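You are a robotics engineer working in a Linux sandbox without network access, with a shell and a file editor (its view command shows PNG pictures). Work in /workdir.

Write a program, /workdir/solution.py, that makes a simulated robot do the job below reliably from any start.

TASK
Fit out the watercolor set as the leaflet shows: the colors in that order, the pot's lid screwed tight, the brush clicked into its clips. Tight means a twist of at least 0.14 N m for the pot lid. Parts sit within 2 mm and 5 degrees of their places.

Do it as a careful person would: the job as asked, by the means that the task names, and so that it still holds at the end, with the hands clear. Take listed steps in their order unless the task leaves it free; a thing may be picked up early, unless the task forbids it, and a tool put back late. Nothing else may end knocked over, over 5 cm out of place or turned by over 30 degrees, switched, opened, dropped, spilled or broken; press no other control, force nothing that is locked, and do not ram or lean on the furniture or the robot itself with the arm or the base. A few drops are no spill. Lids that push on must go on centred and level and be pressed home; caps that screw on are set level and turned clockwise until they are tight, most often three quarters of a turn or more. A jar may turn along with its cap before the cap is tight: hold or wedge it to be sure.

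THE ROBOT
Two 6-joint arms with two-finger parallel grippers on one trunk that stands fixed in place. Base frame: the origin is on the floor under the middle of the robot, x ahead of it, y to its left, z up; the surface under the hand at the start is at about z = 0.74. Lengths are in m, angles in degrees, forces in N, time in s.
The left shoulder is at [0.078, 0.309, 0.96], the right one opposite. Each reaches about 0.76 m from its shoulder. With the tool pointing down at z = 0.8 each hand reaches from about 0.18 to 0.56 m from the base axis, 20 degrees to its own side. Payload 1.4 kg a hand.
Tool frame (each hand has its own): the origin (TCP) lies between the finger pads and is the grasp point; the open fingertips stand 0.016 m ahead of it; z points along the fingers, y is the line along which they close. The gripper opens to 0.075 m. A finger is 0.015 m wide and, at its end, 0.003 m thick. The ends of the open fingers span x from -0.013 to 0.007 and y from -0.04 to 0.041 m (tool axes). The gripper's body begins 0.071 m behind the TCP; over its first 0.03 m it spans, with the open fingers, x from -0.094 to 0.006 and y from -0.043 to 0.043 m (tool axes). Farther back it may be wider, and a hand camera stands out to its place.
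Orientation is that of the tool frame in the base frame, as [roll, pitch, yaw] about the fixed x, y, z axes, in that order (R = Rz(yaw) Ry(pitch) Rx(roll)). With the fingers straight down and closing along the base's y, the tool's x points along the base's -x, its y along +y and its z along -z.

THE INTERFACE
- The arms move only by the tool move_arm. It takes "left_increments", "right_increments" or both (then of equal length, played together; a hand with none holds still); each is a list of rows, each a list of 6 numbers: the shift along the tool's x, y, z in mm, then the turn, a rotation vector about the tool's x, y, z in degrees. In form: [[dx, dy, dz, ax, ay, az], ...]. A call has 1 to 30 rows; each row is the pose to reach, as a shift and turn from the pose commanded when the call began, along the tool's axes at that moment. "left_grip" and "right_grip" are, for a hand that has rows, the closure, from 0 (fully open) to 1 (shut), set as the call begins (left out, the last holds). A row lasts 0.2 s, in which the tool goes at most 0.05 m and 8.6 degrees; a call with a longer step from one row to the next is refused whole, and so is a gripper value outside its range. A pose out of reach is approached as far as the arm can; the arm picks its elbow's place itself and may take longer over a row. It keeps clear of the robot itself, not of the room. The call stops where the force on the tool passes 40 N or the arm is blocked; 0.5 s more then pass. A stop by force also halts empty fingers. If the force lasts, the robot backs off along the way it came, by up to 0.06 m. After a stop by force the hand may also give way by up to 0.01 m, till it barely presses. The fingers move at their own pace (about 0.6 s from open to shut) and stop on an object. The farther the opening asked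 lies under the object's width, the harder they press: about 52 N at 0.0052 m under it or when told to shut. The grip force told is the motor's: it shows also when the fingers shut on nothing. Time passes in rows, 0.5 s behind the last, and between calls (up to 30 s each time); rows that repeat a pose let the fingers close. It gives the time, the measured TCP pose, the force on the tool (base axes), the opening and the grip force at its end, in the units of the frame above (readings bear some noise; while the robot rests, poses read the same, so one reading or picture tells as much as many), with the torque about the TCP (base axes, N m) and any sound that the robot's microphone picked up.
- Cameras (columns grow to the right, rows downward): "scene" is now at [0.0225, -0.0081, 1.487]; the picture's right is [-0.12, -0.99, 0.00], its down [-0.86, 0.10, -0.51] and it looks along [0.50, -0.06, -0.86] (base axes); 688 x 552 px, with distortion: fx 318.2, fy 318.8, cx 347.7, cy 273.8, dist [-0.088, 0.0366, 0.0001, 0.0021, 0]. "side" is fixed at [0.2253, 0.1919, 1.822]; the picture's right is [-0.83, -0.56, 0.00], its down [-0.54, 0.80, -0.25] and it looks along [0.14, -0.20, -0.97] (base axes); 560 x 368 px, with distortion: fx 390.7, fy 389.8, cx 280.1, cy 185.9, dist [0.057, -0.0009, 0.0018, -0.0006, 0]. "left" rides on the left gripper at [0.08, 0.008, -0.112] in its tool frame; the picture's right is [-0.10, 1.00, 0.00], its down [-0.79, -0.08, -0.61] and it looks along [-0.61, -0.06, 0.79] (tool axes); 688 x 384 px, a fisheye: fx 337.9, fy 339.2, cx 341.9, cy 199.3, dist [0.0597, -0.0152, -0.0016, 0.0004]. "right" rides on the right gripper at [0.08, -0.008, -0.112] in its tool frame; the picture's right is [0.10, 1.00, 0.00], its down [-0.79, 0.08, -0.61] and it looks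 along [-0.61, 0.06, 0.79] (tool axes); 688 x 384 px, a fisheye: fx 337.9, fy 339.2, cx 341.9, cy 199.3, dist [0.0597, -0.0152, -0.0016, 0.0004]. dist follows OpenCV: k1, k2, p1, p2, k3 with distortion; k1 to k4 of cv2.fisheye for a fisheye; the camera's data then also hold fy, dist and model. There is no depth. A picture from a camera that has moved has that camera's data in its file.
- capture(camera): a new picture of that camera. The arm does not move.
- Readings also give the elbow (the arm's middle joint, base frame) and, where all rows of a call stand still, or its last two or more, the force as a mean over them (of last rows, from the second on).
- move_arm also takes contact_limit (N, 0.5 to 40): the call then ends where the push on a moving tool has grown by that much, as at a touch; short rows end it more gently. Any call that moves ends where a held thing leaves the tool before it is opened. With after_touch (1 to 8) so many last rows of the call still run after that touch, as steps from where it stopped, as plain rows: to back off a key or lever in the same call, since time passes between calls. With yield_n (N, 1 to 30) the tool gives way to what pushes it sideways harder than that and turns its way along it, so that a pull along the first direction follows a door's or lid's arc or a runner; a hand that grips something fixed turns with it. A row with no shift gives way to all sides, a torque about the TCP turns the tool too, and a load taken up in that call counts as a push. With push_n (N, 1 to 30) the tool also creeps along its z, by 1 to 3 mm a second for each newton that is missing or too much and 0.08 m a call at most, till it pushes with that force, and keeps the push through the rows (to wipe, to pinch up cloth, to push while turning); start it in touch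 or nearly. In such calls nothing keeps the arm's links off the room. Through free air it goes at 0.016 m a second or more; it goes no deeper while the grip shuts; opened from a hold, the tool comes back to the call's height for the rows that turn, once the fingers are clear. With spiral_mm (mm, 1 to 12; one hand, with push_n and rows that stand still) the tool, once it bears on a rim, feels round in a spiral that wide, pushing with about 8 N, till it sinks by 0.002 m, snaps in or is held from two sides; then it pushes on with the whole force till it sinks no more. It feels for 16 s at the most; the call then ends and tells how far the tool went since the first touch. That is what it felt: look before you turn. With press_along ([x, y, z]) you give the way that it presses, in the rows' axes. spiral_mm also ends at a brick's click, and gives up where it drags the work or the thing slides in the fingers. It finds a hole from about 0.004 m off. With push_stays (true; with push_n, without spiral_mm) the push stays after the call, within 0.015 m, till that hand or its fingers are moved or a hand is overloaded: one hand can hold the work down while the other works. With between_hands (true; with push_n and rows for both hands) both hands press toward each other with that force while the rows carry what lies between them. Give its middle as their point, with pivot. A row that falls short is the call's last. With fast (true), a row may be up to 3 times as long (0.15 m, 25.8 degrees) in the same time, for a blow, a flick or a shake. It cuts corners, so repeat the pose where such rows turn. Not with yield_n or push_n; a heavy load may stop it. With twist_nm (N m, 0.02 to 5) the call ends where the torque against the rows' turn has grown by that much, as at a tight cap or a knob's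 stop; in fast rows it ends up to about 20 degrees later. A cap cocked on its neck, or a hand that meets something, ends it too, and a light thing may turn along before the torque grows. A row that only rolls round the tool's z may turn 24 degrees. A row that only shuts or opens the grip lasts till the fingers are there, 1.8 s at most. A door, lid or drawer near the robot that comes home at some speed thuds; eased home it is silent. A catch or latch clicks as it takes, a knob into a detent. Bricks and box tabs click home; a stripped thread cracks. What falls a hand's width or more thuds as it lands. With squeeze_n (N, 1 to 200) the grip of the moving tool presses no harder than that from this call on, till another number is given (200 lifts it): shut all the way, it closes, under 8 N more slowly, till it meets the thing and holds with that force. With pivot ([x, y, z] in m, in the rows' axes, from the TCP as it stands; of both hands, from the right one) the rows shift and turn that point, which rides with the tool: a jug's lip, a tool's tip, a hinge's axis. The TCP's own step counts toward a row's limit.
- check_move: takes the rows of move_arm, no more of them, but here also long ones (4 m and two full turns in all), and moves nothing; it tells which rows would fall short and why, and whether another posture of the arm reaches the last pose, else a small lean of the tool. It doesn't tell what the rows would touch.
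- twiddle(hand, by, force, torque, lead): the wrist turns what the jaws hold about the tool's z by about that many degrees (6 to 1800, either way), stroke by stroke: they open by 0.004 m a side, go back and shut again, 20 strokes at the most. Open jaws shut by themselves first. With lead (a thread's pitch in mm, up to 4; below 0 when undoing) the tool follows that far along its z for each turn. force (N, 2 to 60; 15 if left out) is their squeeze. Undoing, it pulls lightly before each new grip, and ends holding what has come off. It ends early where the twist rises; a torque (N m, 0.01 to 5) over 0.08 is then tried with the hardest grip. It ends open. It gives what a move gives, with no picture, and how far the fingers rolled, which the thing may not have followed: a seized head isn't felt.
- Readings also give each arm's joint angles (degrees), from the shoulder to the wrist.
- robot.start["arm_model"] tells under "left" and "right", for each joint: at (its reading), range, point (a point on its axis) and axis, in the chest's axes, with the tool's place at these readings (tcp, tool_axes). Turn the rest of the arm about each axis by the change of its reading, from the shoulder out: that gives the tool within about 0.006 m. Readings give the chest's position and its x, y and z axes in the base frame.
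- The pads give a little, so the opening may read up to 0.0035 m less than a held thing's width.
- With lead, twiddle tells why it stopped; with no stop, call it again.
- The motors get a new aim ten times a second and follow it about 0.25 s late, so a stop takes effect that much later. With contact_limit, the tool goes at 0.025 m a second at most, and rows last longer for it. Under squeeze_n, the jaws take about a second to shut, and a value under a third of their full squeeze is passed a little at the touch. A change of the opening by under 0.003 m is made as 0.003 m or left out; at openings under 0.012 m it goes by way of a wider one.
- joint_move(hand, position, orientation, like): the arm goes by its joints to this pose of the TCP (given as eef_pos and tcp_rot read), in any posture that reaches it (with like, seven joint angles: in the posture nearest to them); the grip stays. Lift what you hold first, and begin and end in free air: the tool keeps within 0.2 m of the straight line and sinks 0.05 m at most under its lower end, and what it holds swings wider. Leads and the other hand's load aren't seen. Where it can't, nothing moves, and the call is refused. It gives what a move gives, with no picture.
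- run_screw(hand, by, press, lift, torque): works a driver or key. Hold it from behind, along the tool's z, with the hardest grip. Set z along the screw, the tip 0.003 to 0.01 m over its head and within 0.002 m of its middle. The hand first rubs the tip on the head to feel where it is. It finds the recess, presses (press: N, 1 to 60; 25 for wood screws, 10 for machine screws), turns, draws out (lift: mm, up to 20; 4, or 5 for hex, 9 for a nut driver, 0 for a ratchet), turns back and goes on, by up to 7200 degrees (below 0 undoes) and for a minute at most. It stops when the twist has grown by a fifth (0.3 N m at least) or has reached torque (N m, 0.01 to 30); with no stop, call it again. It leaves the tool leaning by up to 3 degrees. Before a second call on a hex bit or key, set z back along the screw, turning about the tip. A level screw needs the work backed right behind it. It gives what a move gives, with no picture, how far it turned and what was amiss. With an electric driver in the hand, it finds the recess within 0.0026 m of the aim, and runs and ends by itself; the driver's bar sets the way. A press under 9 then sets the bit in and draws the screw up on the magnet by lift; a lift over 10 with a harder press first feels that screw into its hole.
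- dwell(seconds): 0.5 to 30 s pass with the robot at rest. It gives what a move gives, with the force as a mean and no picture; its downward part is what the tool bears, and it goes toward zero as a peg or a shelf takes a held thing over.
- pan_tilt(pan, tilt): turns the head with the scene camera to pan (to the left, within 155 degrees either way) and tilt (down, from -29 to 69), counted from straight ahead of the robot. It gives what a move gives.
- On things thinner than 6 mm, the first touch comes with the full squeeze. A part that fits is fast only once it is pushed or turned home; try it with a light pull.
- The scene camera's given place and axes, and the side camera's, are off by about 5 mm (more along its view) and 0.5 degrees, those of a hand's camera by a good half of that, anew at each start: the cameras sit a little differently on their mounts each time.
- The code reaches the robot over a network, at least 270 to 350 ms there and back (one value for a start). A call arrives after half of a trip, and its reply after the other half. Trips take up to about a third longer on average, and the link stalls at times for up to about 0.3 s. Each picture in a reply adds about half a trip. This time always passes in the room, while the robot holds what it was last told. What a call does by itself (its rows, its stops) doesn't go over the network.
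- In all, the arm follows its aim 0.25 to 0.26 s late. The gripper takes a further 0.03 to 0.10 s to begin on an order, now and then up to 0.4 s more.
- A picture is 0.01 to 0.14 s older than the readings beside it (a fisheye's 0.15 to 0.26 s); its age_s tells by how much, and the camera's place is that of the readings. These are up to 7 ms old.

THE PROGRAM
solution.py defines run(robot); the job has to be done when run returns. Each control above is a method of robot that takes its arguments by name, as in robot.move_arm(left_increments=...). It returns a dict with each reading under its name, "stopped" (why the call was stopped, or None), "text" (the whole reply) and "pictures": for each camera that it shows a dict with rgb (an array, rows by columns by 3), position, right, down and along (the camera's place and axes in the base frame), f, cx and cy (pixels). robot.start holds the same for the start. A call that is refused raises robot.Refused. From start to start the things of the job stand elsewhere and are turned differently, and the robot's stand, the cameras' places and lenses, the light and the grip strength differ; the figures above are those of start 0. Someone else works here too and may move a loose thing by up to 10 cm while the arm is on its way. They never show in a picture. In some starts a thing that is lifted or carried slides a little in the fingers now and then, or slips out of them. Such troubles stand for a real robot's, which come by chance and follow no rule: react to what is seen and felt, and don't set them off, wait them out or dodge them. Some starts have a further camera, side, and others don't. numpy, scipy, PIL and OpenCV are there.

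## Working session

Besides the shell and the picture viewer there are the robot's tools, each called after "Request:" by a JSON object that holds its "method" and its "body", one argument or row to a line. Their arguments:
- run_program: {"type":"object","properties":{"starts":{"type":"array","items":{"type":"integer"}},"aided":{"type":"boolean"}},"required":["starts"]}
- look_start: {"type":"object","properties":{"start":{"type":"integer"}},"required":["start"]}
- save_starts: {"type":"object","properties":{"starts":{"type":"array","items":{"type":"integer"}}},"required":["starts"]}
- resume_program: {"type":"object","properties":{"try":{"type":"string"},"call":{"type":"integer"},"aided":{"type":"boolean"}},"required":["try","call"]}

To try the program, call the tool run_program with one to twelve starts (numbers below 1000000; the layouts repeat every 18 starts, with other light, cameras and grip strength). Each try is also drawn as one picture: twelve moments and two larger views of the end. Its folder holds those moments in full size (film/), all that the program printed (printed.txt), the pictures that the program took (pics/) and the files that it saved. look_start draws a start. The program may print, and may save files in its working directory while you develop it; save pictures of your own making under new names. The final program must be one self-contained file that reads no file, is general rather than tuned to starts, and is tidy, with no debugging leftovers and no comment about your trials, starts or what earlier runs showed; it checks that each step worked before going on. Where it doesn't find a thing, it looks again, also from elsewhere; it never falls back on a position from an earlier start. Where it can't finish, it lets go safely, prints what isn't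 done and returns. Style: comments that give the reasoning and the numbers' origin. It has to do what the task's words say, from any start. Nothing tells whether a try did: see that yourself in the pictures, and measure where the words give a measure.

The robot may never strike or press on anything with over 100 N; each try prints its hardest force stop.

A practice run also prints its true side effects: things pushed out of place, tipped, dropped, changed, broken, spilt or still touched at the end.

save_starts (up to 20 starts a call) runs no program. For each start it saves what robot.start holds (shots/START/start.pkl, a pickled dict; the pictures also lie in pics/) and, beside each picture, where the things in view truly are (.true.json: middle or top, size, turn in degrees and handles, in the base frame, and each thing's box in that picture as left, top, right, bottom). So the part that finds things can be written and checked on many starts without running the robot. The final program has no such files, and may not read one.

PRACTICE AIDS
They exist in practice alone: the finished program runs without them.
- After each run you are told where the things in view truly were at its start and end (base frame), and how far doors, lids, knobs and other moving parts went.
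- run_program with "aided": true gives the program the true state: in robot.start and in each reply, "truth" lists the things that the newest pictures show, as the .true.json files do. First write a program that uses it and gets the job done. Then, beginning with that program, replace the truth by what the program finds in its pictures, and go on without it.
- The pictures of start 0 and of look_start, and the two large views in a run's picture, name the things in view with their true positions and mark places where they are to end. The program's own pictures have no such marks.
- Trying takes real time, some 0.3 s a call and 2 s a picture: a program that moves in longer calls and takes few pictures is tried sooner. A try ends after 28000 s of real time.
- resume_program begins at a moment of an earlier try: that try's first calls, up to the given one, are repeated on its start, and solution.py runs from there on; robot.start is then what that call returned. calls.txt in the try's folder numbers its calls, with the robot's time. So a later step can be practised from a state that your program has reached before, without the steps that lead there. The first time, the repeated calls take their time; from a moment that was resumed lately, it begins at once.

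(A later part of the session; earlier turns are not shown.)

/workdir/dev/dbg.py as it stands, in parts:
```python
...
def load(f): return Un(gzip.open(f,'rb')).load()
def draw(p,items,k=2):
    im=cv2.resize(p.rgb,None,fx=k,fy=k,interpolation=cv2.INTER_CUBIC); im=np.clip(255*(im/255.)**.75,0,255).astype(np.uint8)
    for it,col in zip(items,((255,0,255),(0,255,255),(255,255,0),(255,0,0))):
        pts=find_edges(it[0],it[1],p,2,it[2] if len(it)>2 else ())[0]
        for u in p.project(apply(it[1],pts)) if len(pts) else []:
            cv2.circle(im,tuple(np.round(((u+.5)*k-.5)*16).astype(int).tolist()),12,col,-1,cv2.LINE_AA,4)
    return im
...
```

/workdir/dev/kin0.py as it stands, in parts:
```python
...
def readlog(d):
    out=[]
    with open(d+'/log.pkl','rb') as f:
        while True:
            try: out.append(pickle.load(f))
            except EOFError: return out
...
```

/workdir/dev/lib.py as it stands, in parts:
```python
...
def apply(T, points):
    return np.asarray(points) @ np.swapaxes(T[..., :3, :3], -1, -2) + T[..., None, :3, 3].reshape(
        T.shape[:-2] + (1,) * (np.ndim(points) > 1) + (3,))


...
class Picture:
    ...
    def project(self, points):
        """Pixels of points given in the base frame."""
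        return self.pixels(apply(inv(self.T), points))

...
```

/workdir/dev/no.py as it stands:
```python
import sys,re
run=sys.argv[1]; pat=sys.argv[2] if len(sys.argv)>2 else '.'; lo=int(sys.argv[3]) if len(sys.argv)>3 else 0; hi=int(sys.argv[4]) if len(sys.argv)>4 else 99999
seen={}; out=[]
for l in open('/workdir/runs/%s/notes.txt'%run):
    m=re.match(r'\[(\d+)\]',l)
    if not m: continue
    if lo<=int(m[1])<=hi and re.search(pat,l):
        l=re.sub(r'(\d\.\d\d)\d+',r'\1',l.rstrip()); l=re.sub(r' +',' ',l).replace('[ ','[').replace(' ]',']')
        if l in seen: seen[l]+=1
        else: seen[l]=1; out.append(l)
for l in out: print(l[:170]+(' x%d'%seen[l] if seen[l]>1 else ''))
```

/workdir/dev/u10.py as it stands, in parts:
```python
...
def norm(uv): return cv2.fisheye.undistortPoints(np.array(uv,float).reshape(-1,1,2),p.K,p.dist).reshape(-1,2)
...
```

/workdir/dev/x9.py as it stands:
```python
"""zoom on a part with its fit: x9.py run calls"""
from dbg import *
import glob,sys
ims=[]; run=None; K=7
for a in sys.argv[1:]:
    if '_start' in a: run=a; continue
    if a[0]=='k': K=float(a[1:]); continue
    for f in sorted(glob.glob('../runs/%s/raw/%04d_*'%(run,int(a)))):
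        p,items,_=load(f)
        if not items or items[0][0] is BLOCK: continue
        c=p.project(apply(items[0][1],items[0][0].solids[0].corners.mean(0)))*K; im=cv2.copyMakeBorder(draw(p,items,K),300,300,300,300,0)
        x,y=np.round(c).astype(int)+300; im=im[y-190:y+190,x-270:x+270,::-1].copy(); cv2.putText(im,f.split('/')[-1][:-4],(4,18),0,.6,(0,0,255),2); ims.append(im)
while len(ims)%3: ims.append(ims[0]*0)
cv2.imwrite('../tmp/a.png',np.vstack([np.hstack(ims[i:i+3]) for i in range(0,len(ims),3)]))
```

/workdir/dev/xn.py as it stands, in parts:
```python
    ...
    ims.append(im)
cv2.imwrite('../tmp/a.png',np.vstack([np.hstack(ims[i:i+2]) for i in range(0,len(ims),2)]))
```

View /workdir/tmp/a.png

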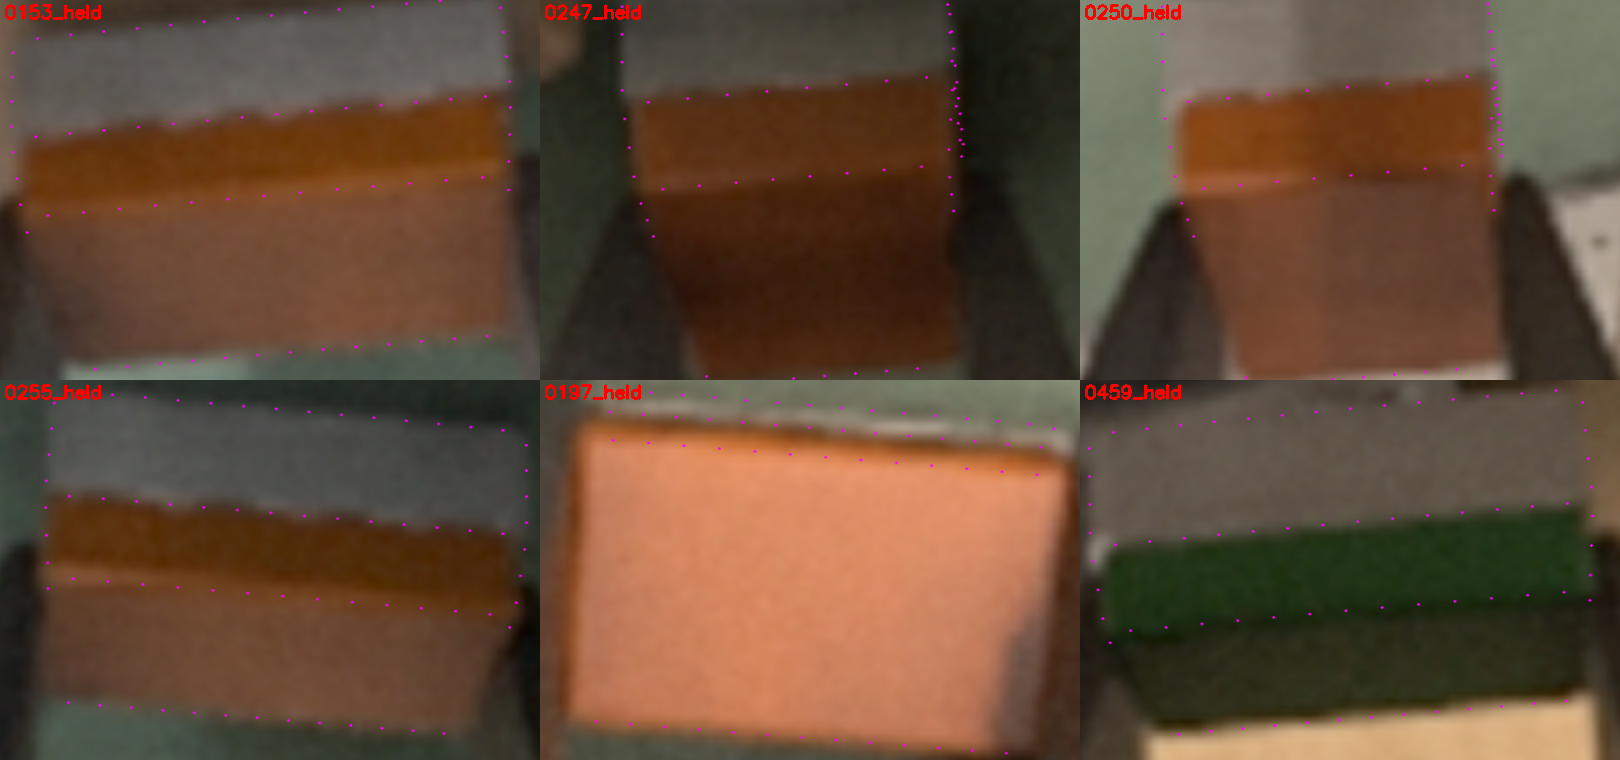

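```bash
cd /workdir/dev; python no.py 023_start0 . 632 660 | cut -c1-170; python no.py 023_start17 . 612 626 | cut -c1-170;  python no.py 023_start14 . 350 386 | cut -c1-170 | head -30
```

```text
[635] settle [0.1 -0.8 0.9]
[641] stroke 450 0.04 [1.5, 0.3, 16.1] [0.01, 0.0, 0.06] [-0.2 -2.3 2.1 0.3 -0.9 -1.3] None
[647] sight 0.92/92 [-0.3 -0. -0. 0.3 -0.6 -0.2]
[649] sight 0.87/143 [-0. 0.1 -0.3 -0.4 0.5 0.2]
[649] JUDGE lid seated 0.71/0.73 free 0.60/0.53 rise 4.6 [0.3 -1.1 3.1 -3.7 1.6 0.] [0.1 -0.2 0.9 -0. -0.1 -0.]
[649] TRUE lid [1.4 -0.4 0.7] tilt 0 yaw -11.0 [0.78, 0.80]
[649] MARK closed pot real 2064 clock 1321.2
[649] MARK tighten real 2064 clock 1321.2
[654] inspect closed pot merit 0.58 0.28 [2.8 -0.9 -0.5 0.1 0.1 0.] foot 752.1
[654] TROUBLE the closed pot isn't where it was
[654] MARK closed pot real 2081 clock 1333.5
[612] sight 0.76/136 [2.4 1.3 1.2 0.1 -0.1 -0.3]
[612] JUDGE lid seated 0.85/0.83 free 0.85/0.83 rise 0.6 [-0.6 0.2 0.2 0.8 0.5 -0.] [-0.5 0.1 0. 0. 0.1 0.]
[612] TRUE lid [-0.4 0.4 0.7] tilt 0 yaw 87.0 [0.78, 0.80]
[612] MARK closed pot real 2040 clock 1270.1
[612] MARK tighten real 2040 clock 1270.1
[616] inspect closed pot merit 0.69 0.80 [-1. -0. 2.9 0.2 -0. 0.] foot 754.6
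[617] settle [0.1 0.4 -0.2]
[619] closed 41.7 of 43 [0.8 0.2 -0.6 0. 0. 0.2]
[620] in hand 0.75 0.84 [0.3 -0. -0.1 -0. -0. -0.]
[620] bite off -0.7 [-0. 0.2 0.7]
[621] meeting [346.1 30.7 1140.] [0.2 -0.8 -0.5] 25.35
[624] in hand 0.27 0.68 [0.2 -0. 0.4 -0. 0. -0.]
[624] TROUBLE the closed pot doesn't sit in the fingers
[624] insert (1, 1) 1 [0.4 0.7 0.4 0.7 0.4 0.6 0.4 0.6]
[352] inspect closed pot merit 0.68 0.63 [-0.8 -1.2 2.5 0.2 0. -0.] foot 754.5
[353] settle [0.6 -0.4 1.]
[355] closed 41.6 of 43 [1.2 -0.1 -0.8 -0. -0.1 -0.1]
[356] in hand 0.54 0.79 [-0.4 -0.2 0.1 0. 0. 0.]
[356] bite off -1.6 [0.5 -0.8 1.6]
[357] meeting [361.4 0.2 1140.] [0.2 -0.8 -0.5] 24.52
[360] in hand 0.27 0.71 [0.4 -0.1 0.2 -0. -0. -0.]
[360] TROUBLE the closed pot doesn't sit in the fingers
[360] insert (1, 1) 1 [0.2 0.6 0.7 0.7 0.3 0.5 0.6 0.6]
[363] in hand 0.71 0.77 [0. -0.1 0.2 -0. -0. -0.]
[363] sight 0.87/107 [-1.1 -0.5 0.1 -0.2 0.1 0.1]
[365] level [-2. -0.2 2.1 0.2 0.5 0.3] [1.8, 2.6, 1.5]
[366] in hand 0.58 0.79 [-0.1 0.1 -0.1 -0. 0. -0.]
[366] sight 0.87/107 [-0.3 0.1 0.5 -0.1 0. -0.]
[366] set [0.3 0.9 1.6]
[366] TRUE closed pot [-0.9 0.6 0.7] tilt 0 yaw -80.0 [0.75, 0.79]
[371] sight 0.88/228 [-1. -0.7 -0.5 0.2 0.2 0.1]
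[373] sight 0.73/50 [-0.5 -0.4 -0.1 -0.1 -0. 0.]
[373] JUDGE closed pot seated 0.72/0.80 free 0.70/0.78 rise 2.3 [1.8 -0.4 1.4 -1.7 -1.8 0.] [0.3 0.7 0.9 -0.2 -0. -0.]
[373] TRUE closed pot [-0.9 0.6 0.7] tilt 0 yaw -80.0 [0.75, 0.79]
[373] MARK closed pot real 1382 clock 818.7
[373] MARK tighten real 1382 clock 818.7
[377] inspect closed pot merit 0.72 0.65 [-0.7 -0.4 1.3 0.2 0. 0.] foot 754.4
[378] settle [1.5 -0.3 2.1]
[379] settle [-0.1 0.1 -0.3]
[381] closed 41.6 of 43 [-0.2 0.3 -0. 0.3 0.1 0.2]
[382] in hand 0.58 0.78 [-0.4 -0.2 -0.1 0. -0. 0.]
[382] bite off -0.1 [-0. -0.3 0.1]
[383] meeting [350.7 36. 1140.] [0.3 -0.8 -0.5] 24.68
[386] in hand 0.22 0.67 [-0.2 -0.1 0.7 -0. 0. -0.]
```

```bash
cd /workdir/dev; for s in 0 6 9 17; do echo == $s; python no.py 023_start$s 'meeting|foot |twist' | grep -v inspect | cut -c1-130; done
```

```text
== 0
[863] meeting [352.5 18.4 1136.2] [0.3 -0.9 -0.4] 22.84
[869] foot 0.44 0.55 [-8.6 -1.2 11.7 -0.4 0.2 0.]
[871] foot 0.45 0.60 [7.2 2.4 -9.3 5.1 -5.8 -0.]
[874] foot closed 0.03 0.04
[875] twist 66.3 lag -2.14 torque 0.15 None [-0.2, -1.2, 0.9] 0.03
[876] twist 60.6 lag -2.50 torque 0.29 None [0.4, -1.4, 0.0] 0.03
[877] twist 54.9 lag -2.82 torque 0.33 None [-1.1, -2.5, 0.0] 0.03
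== 6
[755] meeting [345.6 -93.6 1130.9] [0.1 -1. 0.2] 23.86
[761] foot 0.44 0.59 [-0.8 0.9 3.2 -7.8 0.9 0.]
[763] foot 0.61 0.71 [1.1 -2.7 -3.6 -3.1 -1.6 -0.]
[766] foot closed 0.03 0.04
[767] twist 70.1 lag -1.89 torque 0.23 None [0.8, 0.2, -0.5] 0.03
[768] twist 65.1 lag -2.95 torque 0.31 None [-0.2, 0.7, 0.3] 0.03
== 9
[772] meeting [359.1 -72.8 1138.7] [0.2 -1. 0.1] 23.59
[778] foot 0.51 0.60 [-0.1 -7.1 13.2 1.5 -1.3 0.]
[780] foot 0.54 0.55 [1.1 3.7 -7.5 2.9 -2.5 -0.]
[783] foot closed 0.03 0.04
[784] twist 65.8 lag -1.76 torque 0.26 None [1.9, -2.8, 2.9] 0.03
[785] twist 60.6 lag -2.56 torque 0.23 None [0.0, -0.1, 0.7] 0.03
[786] twist 55.1 lag -3.07 torque 0.28 None [-0.9, -1.4, 1.6] 0.03
[787] twist 49.9 lag -3.93 torque 0.43 None [0.3, -1.3, 1.7] 0.03
== 17
[621] meeting [346.1 30.7 1140.] [0.2 -0.8 -0.5] 25.35
[646] meeting [379.7 5.8 1135.4] [0.1 -0.9 -0.5] 24.74
[671] meeting [344.2 24.3 1138.] [0.2 -0.9 -0.5] 24.80
[712] meeting [383.7 3.3 1136.] [0.1 0.9 -0.5] 25.52
[719] foot 0.35 0.58 [-2.1 -0.8 -1.3 -3.6 9.8 -0.]
[721] foot 0.56 0.70 [-0.5 -0.1 1.9 -1.2 0.8 -0.]
[724] foot closed 0.03 0.04
[725] twist -57.9 lag 1.74 torque 0.24 None [-0.6, -0.5, 1.1] 0.03
[726] twist -52.3 lag 2.18 torque 0.30 None [0.8, 1.0, 0.4] 0.03
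```

```bash
cd /workdir/dev; cat > xq.py <<'E'
from dbg import *
from kin0 import readlog
import sys
np.set_printoptions(precision=3)
L=readlog('../runs/'+sys.argv[1]); lo,hi=int(sys.argv[2]),int(sys.argv[3]); a=sys.argv[4]
last=None
for name,kw,r in L:
    n=r.get('n',0)
    T={t['name']:t for t in r.get('truth') or []}
    if 'water pot' in T and 'pot lid' in T and T['water pot']['tilt']<3 and abs(T['pot lid']['centre'][2]-T['water pot']['centre'][2]-.022)<.005:
        v=(round((T['pot lid']['yaw']-T['water pot']['yaw'])%360),round(1e3*(T['pot lid']['centre'][2]-T['water pot']['centre'][2])))
        if last is None or abs(v[0]-last[0])>1: print(n,'rel',v,end='; '); last=v
print()
for name,kw,r in L:
    n=r.get('n',0)
    if lo<=n<=hi and name=='move_arm':
        Rm=Rotation.from_euler('xyz',r[a+'_tcp_rot'],degrees=True).as_matrix()
        print(n,'tool torque',Rm.T@r[a+'_ft_torque'],'force',Rm.T@r[a+'_force'],'roll',r[a+'_joint angles'][-1],r[a+'_opening'],r.get('heard'))
E
python xq.py 023_start0 866 882 left; python xq.py 023_start9 776 792 left; python xq.py 023_start17 718 730 right; python xq.py 023_start6 0 0 left
```

```text
486 rel (104, 24); 501 rel (60, 23); 502 rel (9, 22); 503 rel (322, 22); 514 rel (276, 22); 515 rel (227, 22); 516 rel (181, 21); 527 rel (136, 21); 528 rel (88, 20); 529 rel (41, 20); 540 rel (355, 19); 541 rel (308, 19); 543 rel (306, 19); 600 rel (303, 19); 640 rel (301, 19); 887 rel (285, 19); 
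867 tool torque [-0.039 -0.038 -0.006] force [-1.447 -0.855 -1.438] roll 70.7 0.0751 None
868 tool torque [-0.046  0.072 -0.034] force [-1.468 -0.478 -1.711] roll 70.0 0.0751 None
870 tool torque [ 0.031  0.088 -0.035] force [ 0.703  1.181 -0.045] roll 70.4 0.0751 None
872 tool torque [-0.059  0.043 -0.072] force [-2.482 -1.166 -0.304] roll 70.2 0.0751 None
873 tool torque [-0.032 -0.067  0.021] force [-0.897 -0.654  0.135] roll 70.2 0.0751 None
874 tool torque [0.039 0.004 0.019] force [-0.875 -0.239  0.433] roll 70.2 0.0362 None
875 tool torque [ 0.011 -0.124 -0.16 ] force [ 0.603 -1.273  0.552] roll 66.3 0.0362 None
876 tool torque [ 0.173 -0.082 -0.287] force [ 0.082 -0.615  1.317] roll 60.6 0.0362 None
877 tool torque [ 0.009 -0.164 -0.339] force [ 1.723 -1.222  1.731] roll 54.9 0.0362 None
878 tool torque [-0.042 -0.061 -0.042] force [-0.893 -0.008  0.763] roll 55.3 0.0362 None
879 tool torque [ 0.047  0.022 -0.051] force [ 0.098 -0.37  -0.231] roll 55.1 0.0751 None
880 tool torque [-0.032 -0.039 -0.021] force [0.937 0.789 1.749] roll 46.6 0.0751 None
881 tool torque [ 0.064 -0.038 -0.056] force [2.174 0.224 1.425] roll -0.7 0.0751 None
699 rel (128, 24); 713 rel (85, 23); 714 rel (36, 23); 715 rel (350, 22); 726 rel (306, 22); 727 rel (256, 22); 728 rel (209, 21); 739 rel (166, 21); 740 rel (116, 20); 741 rel (70, 20); 753 rel (339, 19); 754 rel (328, 19); 797 rel (308, 19); 
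776 tool torque [-0.033 -0.051 -0.001] force [-3.262  1.815  1.796] roll 70.1 0.075 None
777 tool torque [0.069 0.066 0.074] force [ 1.133 -0.071 -2.133] roll 70.4 0.075 None
779 tool torque [0.004 0.023 0.009] force [ 1.195 -0.269 -2.508] roll 70.2 0.075 None
781 tool torque [ 0.059 -0.001  0.032] force [ 1.653  0.122 -3.012] roll 70.0 0.075 None
782 tool torque [-0.021  0.01   0.06 ] force [-0.245  0.416  1.038] roll 70.0 0.075 None
783 tool torque [ 0.096 -0.007 -0.023] force [-0.454  0.689  0.685] roll 70.1 0.0363 None
784 tool torque [ 0.01  -0.07  -0.259] force [-2.061 -1.448  3.676] roll 65.8 0.0363 None
785 tool torque [ 0.021 -0.131 -0.224] force [-0.382 -0.553  0.22 ] roll 60.6 0.0363 None
786 tool torque [ 0.063 -0.189 -0.278] force [-0.013 -1.853  1.377] roll 55.0 0.036 None
787 tool torque [ 0.183 -0.245 -0.425] force [-1.001 -0.981  1.644] roll 50.0 0.036 None
788 tool torque [-0.061 -0.045  0.028] force [-0.162  0.038  1.016] roll 50.3 0.036 None
789 tool torque [-0.036  0.013 -0.04 ] force [-0.872  0.656  1.421] roll 50.3 0.075 None
790 tool torque [-0.04  -0.027  0.064] force [0.362 1.177 2.635] roll 52.4 0.075 None
791 tool torque [ 0.087 -0.052 -0.05 ] force [ 4.546  0.936 -1.884] roll 24.7 0.075 None
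792 tool torque [ 0.    -0.049  0.031] force [ 2.88  -0.5    1.734] roll -2.2 0.075 None
547 rel (61, 24); 563 rel (17, 23); 564 rel (327, 23); 565 rel (280, 22); 576 rel (235, 22); 577 rel (187, 22); 578 rel (140, 21); 589 rel (94, 21); 590 rel (45, 20); 591 rel (358, 20); 602 rel (312, 19); 603 rel (265, 19); 604 rel (262, 19); 737 rel (254, 19); 
718 tool torque [-0.077 -0.024  0.081] force [-0.812 -2.53  -1.059] roll -58.7 0.075 None
720 tool torque [0.006 0.041 0.049] force [-0.955 -2.25   1.061] roll -60.2 0.075 None
722 tool torque [-0.006 -0.02   0.08 ] force [-1.067 -0.943 -0.481] roll -62.1 0.075 None
723 tool torque [ 0.005  0.015 -0.007] force [ 0.736 -1.03   0.433] roll -62.1 0.075 None
724 tool torque [-0.079 -0.02   0.003] force [-0.218 -1.731  1.402] roll -62.0 0.0369 None
725 tool torque [ 0.038 -0.003 -0.242] force [-1.019 -0.018 -0.884] roll -57.9 0.0366 None
726 tool torque [ 0.065  0.053 -0.303] force [-0.312 -0.95   0.895] roll -52.3 0.0366 None
727 tool torque [ 0.013  0.025 -0.037] force [ 0.348 -1.257  0.262] roll -52.5 0.0366 None
728 tool torque [ 0.014 -0.02  -0.039] force [0.809 1.125 0.358] roll -52.5 0.0747 None
729 tool torque [ 0.047  0.021 -0.024] force [2.034 1.267 1.915] roll -68.0 0.0747 None
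730 tool torque [-0.01  -0.021 -0.071] force [0.938 1.719 0.66 ] roll -35.5 0.0747 None
645 rel (195, 24); 659 rel (155, 23); 660 rel (120, 23); 670 rel (81, 22); 671 rel (45, 22); 681 rel (5, 22); 682 rel (328, 22); 693 rel (252, 21); 704 rel (213, 21); 705 rel (177, 21); 715 rel (136, 20); 716 rel (99, 20); 726 rel (60, 19); 727 rel (38, 20); 737 rel (33, 19); 778 rel (22, 19); 
```

```bash
cd /workdir/dev; python no.py 023_start0 'JUDGE|sight|survey|review|TRUE' 935 960 | cut -c1-150; python no.py 023_start0 'inspect|locate' 650 860 | cut -c1-120; python x9.py k3 023_start0 654 023_start17 624 023_start14 360 023_start0 869 871
```

```text
[935] sight 0.87/115 [0. -0.6 -0.3 0.6 0.3 0.2]
[935] TRUE brush [1.1 -0.2 1.] tilt 7 yaw 0.0 [0.76, 0.77]
[937] TRUE brush [0.1 -0.2 1.] tilt 7 yaw 0.0 [0.76, 0.77]
[943] sight 0.87/78 [-0.6 0. -0.5 -1.1 0. 0.1]
[945] sight 0.83/130 [0.4 -0.4 -0.5 0.4 0.3 0.]
[945] JUDGE brush seated 0.62/0.78 free 0.62/0.79 rise -0.7 [-0.8 0.2 0.7 0.2 0.1 -0.] [-0.4 0.2 0.6 0.2 0. 2.2]
[945] TRUE brush [0.1 -0.2 1.] tilt 7 yaw 0.0 [0.76, 0.77]
[945] MARK review real 3154 clock 1934.8
[954] sight 0.90/127 [-0.2 -0.2 0.6 -0.2 0. -0.]
[954] sight 0.87/161 [0.8 0.3 0.2 -0.4 0.4 0.1]
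[954] sight 0.81/132 [0. -1.5 0.3 -0. 0.4 0.]
[954] sight 0.88/163 [0.1 -0.7 -0. 0.1 -0. 0.1]
[954] JUDGE yellow cake seated 0.76/0.65 free 0.78/0.69 rise 1.1 [0.6 -0. 0.3 1.9 2. -0.3] [-0.1 -0.3 0. 0.1 0. -0.7]
[954] TRUE yellow cake [1.4 0. 0.7] tilt 0 yaw 0.0 [0.76, 0.77]
[954] JUDGE orange cake seated 0.76/0.73 free 0.74/0.69 rise 1.8 [-0. 0.1 1.1 0.6 3.3 -0.4] [-0.2 0.2 0.2 0.1 0. -0.]
[954] TRUE orange cake [0.2 -0.1 0.8] tilt 0 yaw 0.0 [0.76, 0.77]
[954] JUDGE red cake seated 0.83/0.77 free 0.82/0.75 rise 1.1 [1. 0.6 0.7 1.2 0.5 -1.4] [1. 0.4 0.2 0. 0.1 -0.9]
[954] TRUE red cake [1.8 0.2 0.5] tilt 0 yaw 0.0 [0.76, 0.77]
[954] JUDGE pink cake seated 0.76/0.65 free 0.72/0.57 rise 8.5 [-0.9 1.5 4.1 13.8 4.8 -3.3] [0.4 -0.5 0.4 0. -0. -0.9]
[954] TRUE pink cake [0.5 -0.7 0.5] tilt 0 yaw 0.0 [0.76, 0.77]
[954] JUDGE purple cake seated 0.85/0.78 free 0.88/0.83 rise 2.7 [0.4 -1. 1.9 -1. 2.9 0.2] [-0.6 -0.4 -0. 0. 0.1 -0.]
[954] TRUE purple cake [-0.1 -0.1 0.2] tilt 0 yaw 0.0 [0.76, 0.77]
[954] JUDGE blue cake seated 0.74/0.60 free 0.80/0.70 rise 6.3 [-1.8 -2.1 3.7 -3.9 9.6 0.6] [0.2 0.2 0.7 0. 0.1 -0.1]
[954] TRUE blue cake [-1.2 -1.1 0.1] tilt 0 yaw -1.0 [0.76, 0.77]
[954] JUDGE green cake seated 0.66/0.50 free 0.81/0.73 rise 5.6 [-2.3 -0.2 4.5 -0.6 6.3 1.] [-0. 0.1 -0.2 -0. -0.1 -0.4]
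[954] TRUE green cake [-1.5 -0.2 0.1] tilt 0 yaw -1.0 [0.76, 0.77]
[954] JUDGE brown cake seated 0.68/0.62 free 0.74/0.72 rise 2.1 [-0.1 -1. 1.5 0.1 3.5 0.9] [0.7 0.7 0.4 -0. 0. 0.6]
[954] TRUE brown cake [-0.3 -0.6 -0.1] tilt 0 yaw -1.0 [0.76, 0.77]
[954] JUDGE closed pot seated 0.52/0.71 free 0.51/0.67 rise 0.7 [1.3 -1.5 -0.3 -2.5 -1.5 0.] [0.2 0. -0.2 -0. 0.2 0.]
[954] TRUE closed pot [0.7 0.3 0.6] tilt 0 yaw 32.0 [0.75, 0.79]
[954] JUDGE dish seated 0.60/0.67 free 0.61/0.69 rise 0.5 [0.8 -1. -0.5 -0.1 -2.4 0.] [0. -0.9 0. 0. -0. 0.]
[954] TRUE dish [-0.2 -1.1 0.6] tilt 0 yaw -36.0 [0.75, 0.77]
[954] JUDGE brush seated 0.63/0.79 free 0.74/0.74 rise -0.6 [-0.7 -0.2 -0.6 0.1 -0.2 0.] [-0.3 -0.1 -0.6 0.1 0. 2.5]
[954] TRUE brush [0.1 -0.2 1.] tilt 7 yaw 0.0 [0.76, 0.77]
[654] inspect closed pot merit 0.58 0.28 [2.8 -0.9 -0.5 0.1 0.1 0.] foot 752.1
[685] locate closed pot 0.71 [401.6 -173.4 752.4]
[685] locate dish 0.59 [453.4 -301. 748.1]
[685] locate brush 0.66 [379.5 -361.3 759.2]
[692] inspect closed pot merit 0.75 0.69 [-0.7 -0.2 0.2 0. 0. 0.] foot 752.5
[715] inspect closed pot merit 0.59 0.31 [1.8 -0.2 -1.4 -0. 0.1 0.] foot 751.9
[724] locate closed pot 0.48 [457.8 -341.6 713.5]
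[728] inspect closed pot merit 0.04 0.06 [-6.2 -4.6 -21.3 -72.8 -66.9 -72.8] foot 729.5
[737] locate closed pot 0.60 [579.6 -40.2 710.6]
[741] inspect closed pot merit 0.04 0.04 [-25.1 8.9 -6.9 70.3 -68.6 70.3] foot 735.8
[750] locate closed pot 0.58 [519.5 176.4 713.]
[756] inspect closed pot merit 0.00 0.00 [-0.2 20.4 12.7 -0. 0. -0.] foot 760.7
[765] locate closed pot 0.59 [576.7 -101.2 706.9]
[773] inspect closed pot merit 0.17 0.21 [-21.7 -19. -26.9 -0. -0. -0.] foot 713.1
[782] locate closed pot 0.62 [616.9 140.8 720.]
[789] inspect closed pot merit 0.02 0.03 [-2.3 8.4 -1.4 -140.8 -87.6 -0.] foot 734.1
[797] locate closed pot None None x3
[829] locate closed pot 0.75 [403.2 -174.6 752.]
[829] locate dish 0.60 [453. -300.6 745.9]
[829] locate brush 0.66 [378.5 -359.8 757.2]
[834] inspect closed pot merit 0.76 0.77 [-1. -0.1 0.9 0. 0. 0.] foot 753.2
[858] inspect closed pot merit 0.65 0.46 [0.3 -0.5 2.4 0.2 0. 0.] foot 754.7
```

View /workdir/tmp/a.png

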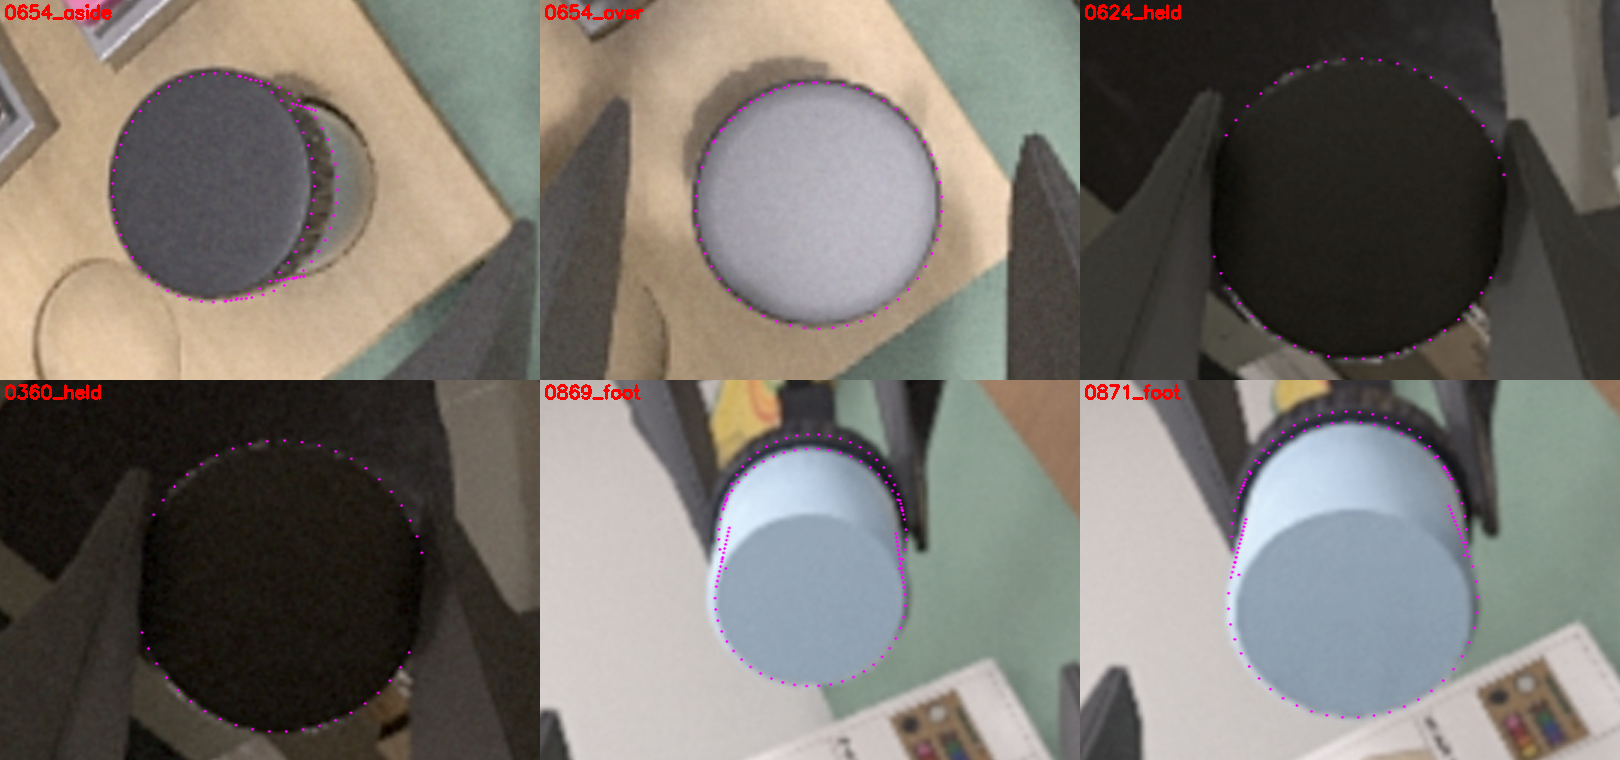

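```bash
cd /workdir/dev; cat > xj.py <<'E'
"""judge outcomes against truth from notes"""
import re,glob,sys,numpy as np
rows=[]
for d in sorted(glob.glob('../runs/'+sys.argv[1])):
    L=open(d+'/notes.txt').read().split('\n'); rev=False
    for i,l in enumerate(L):
        rev|='MARK review' in l
        m=re.match(r'\[(\d+)\] JUDGE (.*) seated (\S+)/(\S+) free (\S+)/(\S+) rise (\S+) \[(.*?)\]',l)
        if not m: continue
        t=re.match(r'.*TRUE .*? \[(.*?)\] tilt (\d+) yaw (\S+)',L[i+1])
        if not t: continue
        sm,ss,fm,fs,rise=map(float,m.group(3,4,5,6,7)); tw=np.array(m.group(8).split(),float); tr=np.array(t.group(1).split(),float); tilt=int(t.group(2))
        ok=sm>.42 and (rise<2.6 and np.linalg.norm(tw[:3])<3 or ss>.95*fs)
        good=abs(tr[2]-.4)<1.6 and np.abs(tr[:2]).max()<3 and (tilt<4 or 'brush' in l)
        rows.append((ok,good,rev))
        if ok!=good or not good: print(d.split('_')[-1],m.group(1),m.group(2),'OK' if ok else 'no','GOOD' if good else 'BAD','rev'*rev,sm,ss,fm,fs,'rise',rise,tw[:3],'true',tr,tilt)
r=np.array(rows); print(len(r),'false no',((~r[:,0])&r[:,1]).sum(),'false ok',(r[:,0]&~r[:,1]).sum(),'bad',(~r[:,1]).sum())
E
python xj.py '023*'
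```

```text
start0 313 purple cake no GOOD  0.81 0.71 0.84 0.75 rise -0.9 [-2.6 -1.  -1.6] true [-1.6 -0.5  0.2] 0
start0 373 green cake no GOOD  0.76 0.67 0.82 0.77 rise -0.8 [-1.4  2.2 -1.8] true [-0.5  0.6  0.2] 0
start0 403 brown cake no GOOD  0.73 0.59 0.8 0.7 rise 0.5 [-4.3  2.2 -1.1] true [-0.4  0.1  0.2] 0
start0 550 lid no GOOD  0.67 0.64 0.72 0.75 rise 4.1 [-0.8 -1.5  2.4] true [-0.2 -1.6  0.7] 0
start0 572 lid no BAD  0.41 0.48 0.5 0.6 rise -6.4 [ 1.1  0.2 -7.3] true [ 0.8 -1.1 -4.6] 0
start0 592 lid OK BAD  0.66 0.7 0.67 0.73 rise -2.0 [ 0.5 -0.8 -2.7] true [ 0.8 -1.1 -4.6] 0
start0 954 purple cake no GOOD rev 0.85 0.78 0.88 0.83 rise 2.7 [ 0.4 -1.   1.9] true [-0.1 -0.1  0.2] 0
start0 954 blue cake no GOOD rev 0.74 0.6 0.8 0.7 rise 6.3 [-1.8 -2.1  3.7] true [-1.2 -1.1  0.1] 0
start0 954 green cake no GOOD rev 0.66 0.5 0.81 0.73 rise 5.6 [-2.3 -0.2  4.5] true [-1.5 -0.2  0.1] 0
start13 477 pink cake no BAD  0.6 0.41 0.83 0.75 rise 6.3 [1.5 4.1 3. ] true [0.9 2.6 3.9] 11
start14 208 brown cake no GOOD  0.77 0.67 0.8 0.72 rise 2.9 [-1.4 -1.4  2.8] true [-1.  -0.5  0.6] 0
start15 181 yellow cake no BAD  0.62 0.44 0.69 0.51 rise 1.5 [-3.1 -4.3 -1.4] true [ 0.2 -1.2  2.5] 18
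start16 342 red cake no GOOD  0.67 0.5 0.78 0.67 rise 6.6 [-3.2  1.5  2.6] true [-1.1 -0.6  0.5] 0
start17 277 blue cake no GOOD  0.76 0.61 0.82 0.72 rise 3.0 [0.1 1.2 2.6] true [-0.5  0.6  0.9] 0
start17 403 brown cake no BAD  0.6 0.43 0.7 0.57 rise 8.2 [ 4.8 -0.3  4.6] true [3.5 0.7 3.7] 20
start17 427 brown cake no GOOD  0.71 0.56 0.82 0.71 rise 3.0 [ 1.7 -0.7  2.2] true [ 1.  -0.8  0.7] 0
start17 814 yellow cake no GOOD rev 0.76 0.63 0.8 0.73 rise 21.5 [ 5.8 -1.8 16.9] true [0.6 0.1 0.3] 0
start17 814 pink cake no GOOD rev 0.78 0.66 0.84 0.76 rise -0.2 [-0.4  2.3 -2.2] true [ 0.5  0.  -0.5] 0
start2 497 green cake no GOOD  0.75 0.65 0.78 0.69 rise 6.3 [-1.4 -1.9  3.4] true [-1.3 -1.2  0.6] 0
start4 282 orange cake no GOOD  0.73 0.6 0.79 0.68 rise 3.0 [ 0.9 -1.4  1.7] true [-0.8  0.3  0.5] 0
start4 526 pot OK BAD  0.48 0.45 0.49 0.45 rise 0.8 [1.3 0.3 0.5] true [1.1 0.6 0.7] 180
start4 586 lid no BAD  0.58 0.45 0.75 0.76 rise 4.6 [-0.5 -1.5  3.5] true [-1.1 -1.1  3.5] 1
start4 630 lid no BAD  0.6 0.52 0.73 0.75 rise 5.2 [-2.7  0.2  4.5] true [-3.2 -0.3  3.5] 1
start4 860 lid no BAD  0.16 0.14 0.43 0.36 rise -6.6 [  8.3  15.2 -11.5] true [ 10.4  12.4 -35.5] 180
start4 897 lid no BAD  0.2 0.16 0.23 0.21 rise -3.0 [-5.5  0.2 -4.5] true [ -3.7   3.6 -24.5] 105
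start6 404 pink cake no GOOD  0.61 0.66 0.66 0.77 rise -0.8 [ 2.8 -1.1 -1.3] true [ 0.2  0.2 -0.6] 0
start6 864 pink cake no GOOD rev 0.78 0.65 0.86 0.78 rise 16.5 [ 2.9 -1.1 13.9] true [ 0.  -0.1 -0.4] 0
start6 864 brown cake no GOOD rev 0.73 0.67 0.8 0.79 rise 21.2 [ 3.1  1.6 19.5] true [ 0.8 -1.1  0.3] 0
169 false no 18 false ok 2 bad 10
```

```bash
cd /workdir/dev; cat > xk.py <<'E'
"""judge zoom: xk.py run call[:kind]..."""
from dbg import *
import glob,sys
ims=[]; run=None; K=7
for a in sys.argv[1:]:
    if '_start' in a: run=a; continue
    if a[0]=='k': K=float(a[1:]); continue
    for f in sorted(glob.glob('../runs/%s/raw/%04d_judge*'%(run,int(a)))):
        p,items,_=load(f)
        c=p.project(apply(items[1][1],items[0][0].solids[0].corners.mean(0)))*K; im=cv2.copyMakeBorder(draw(p,items,K),300,300,300,300,0)
        x,y=np.round(c).astype(int)+300; im=im[y-190:y+190,x-200:x+200,::-1].copy(); cv2.putText(im,f.split('/')[-1][:-4],(4,18),0,.6,(0,0,255),2); ims.append(im)
while len(ims)%4: ims.append(ims[0]*0)
cv2.imwrite('../tmp/a.png',np.vstack([np.hstack(ims[i:i+4]) for i in range(0,len(ims),4)]))
E
python xk.py 023_start16 342 023_start17 427 023_start0 403 023_start4 282 023_start15 181 023_start17 403
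```

```text
(no output)
```

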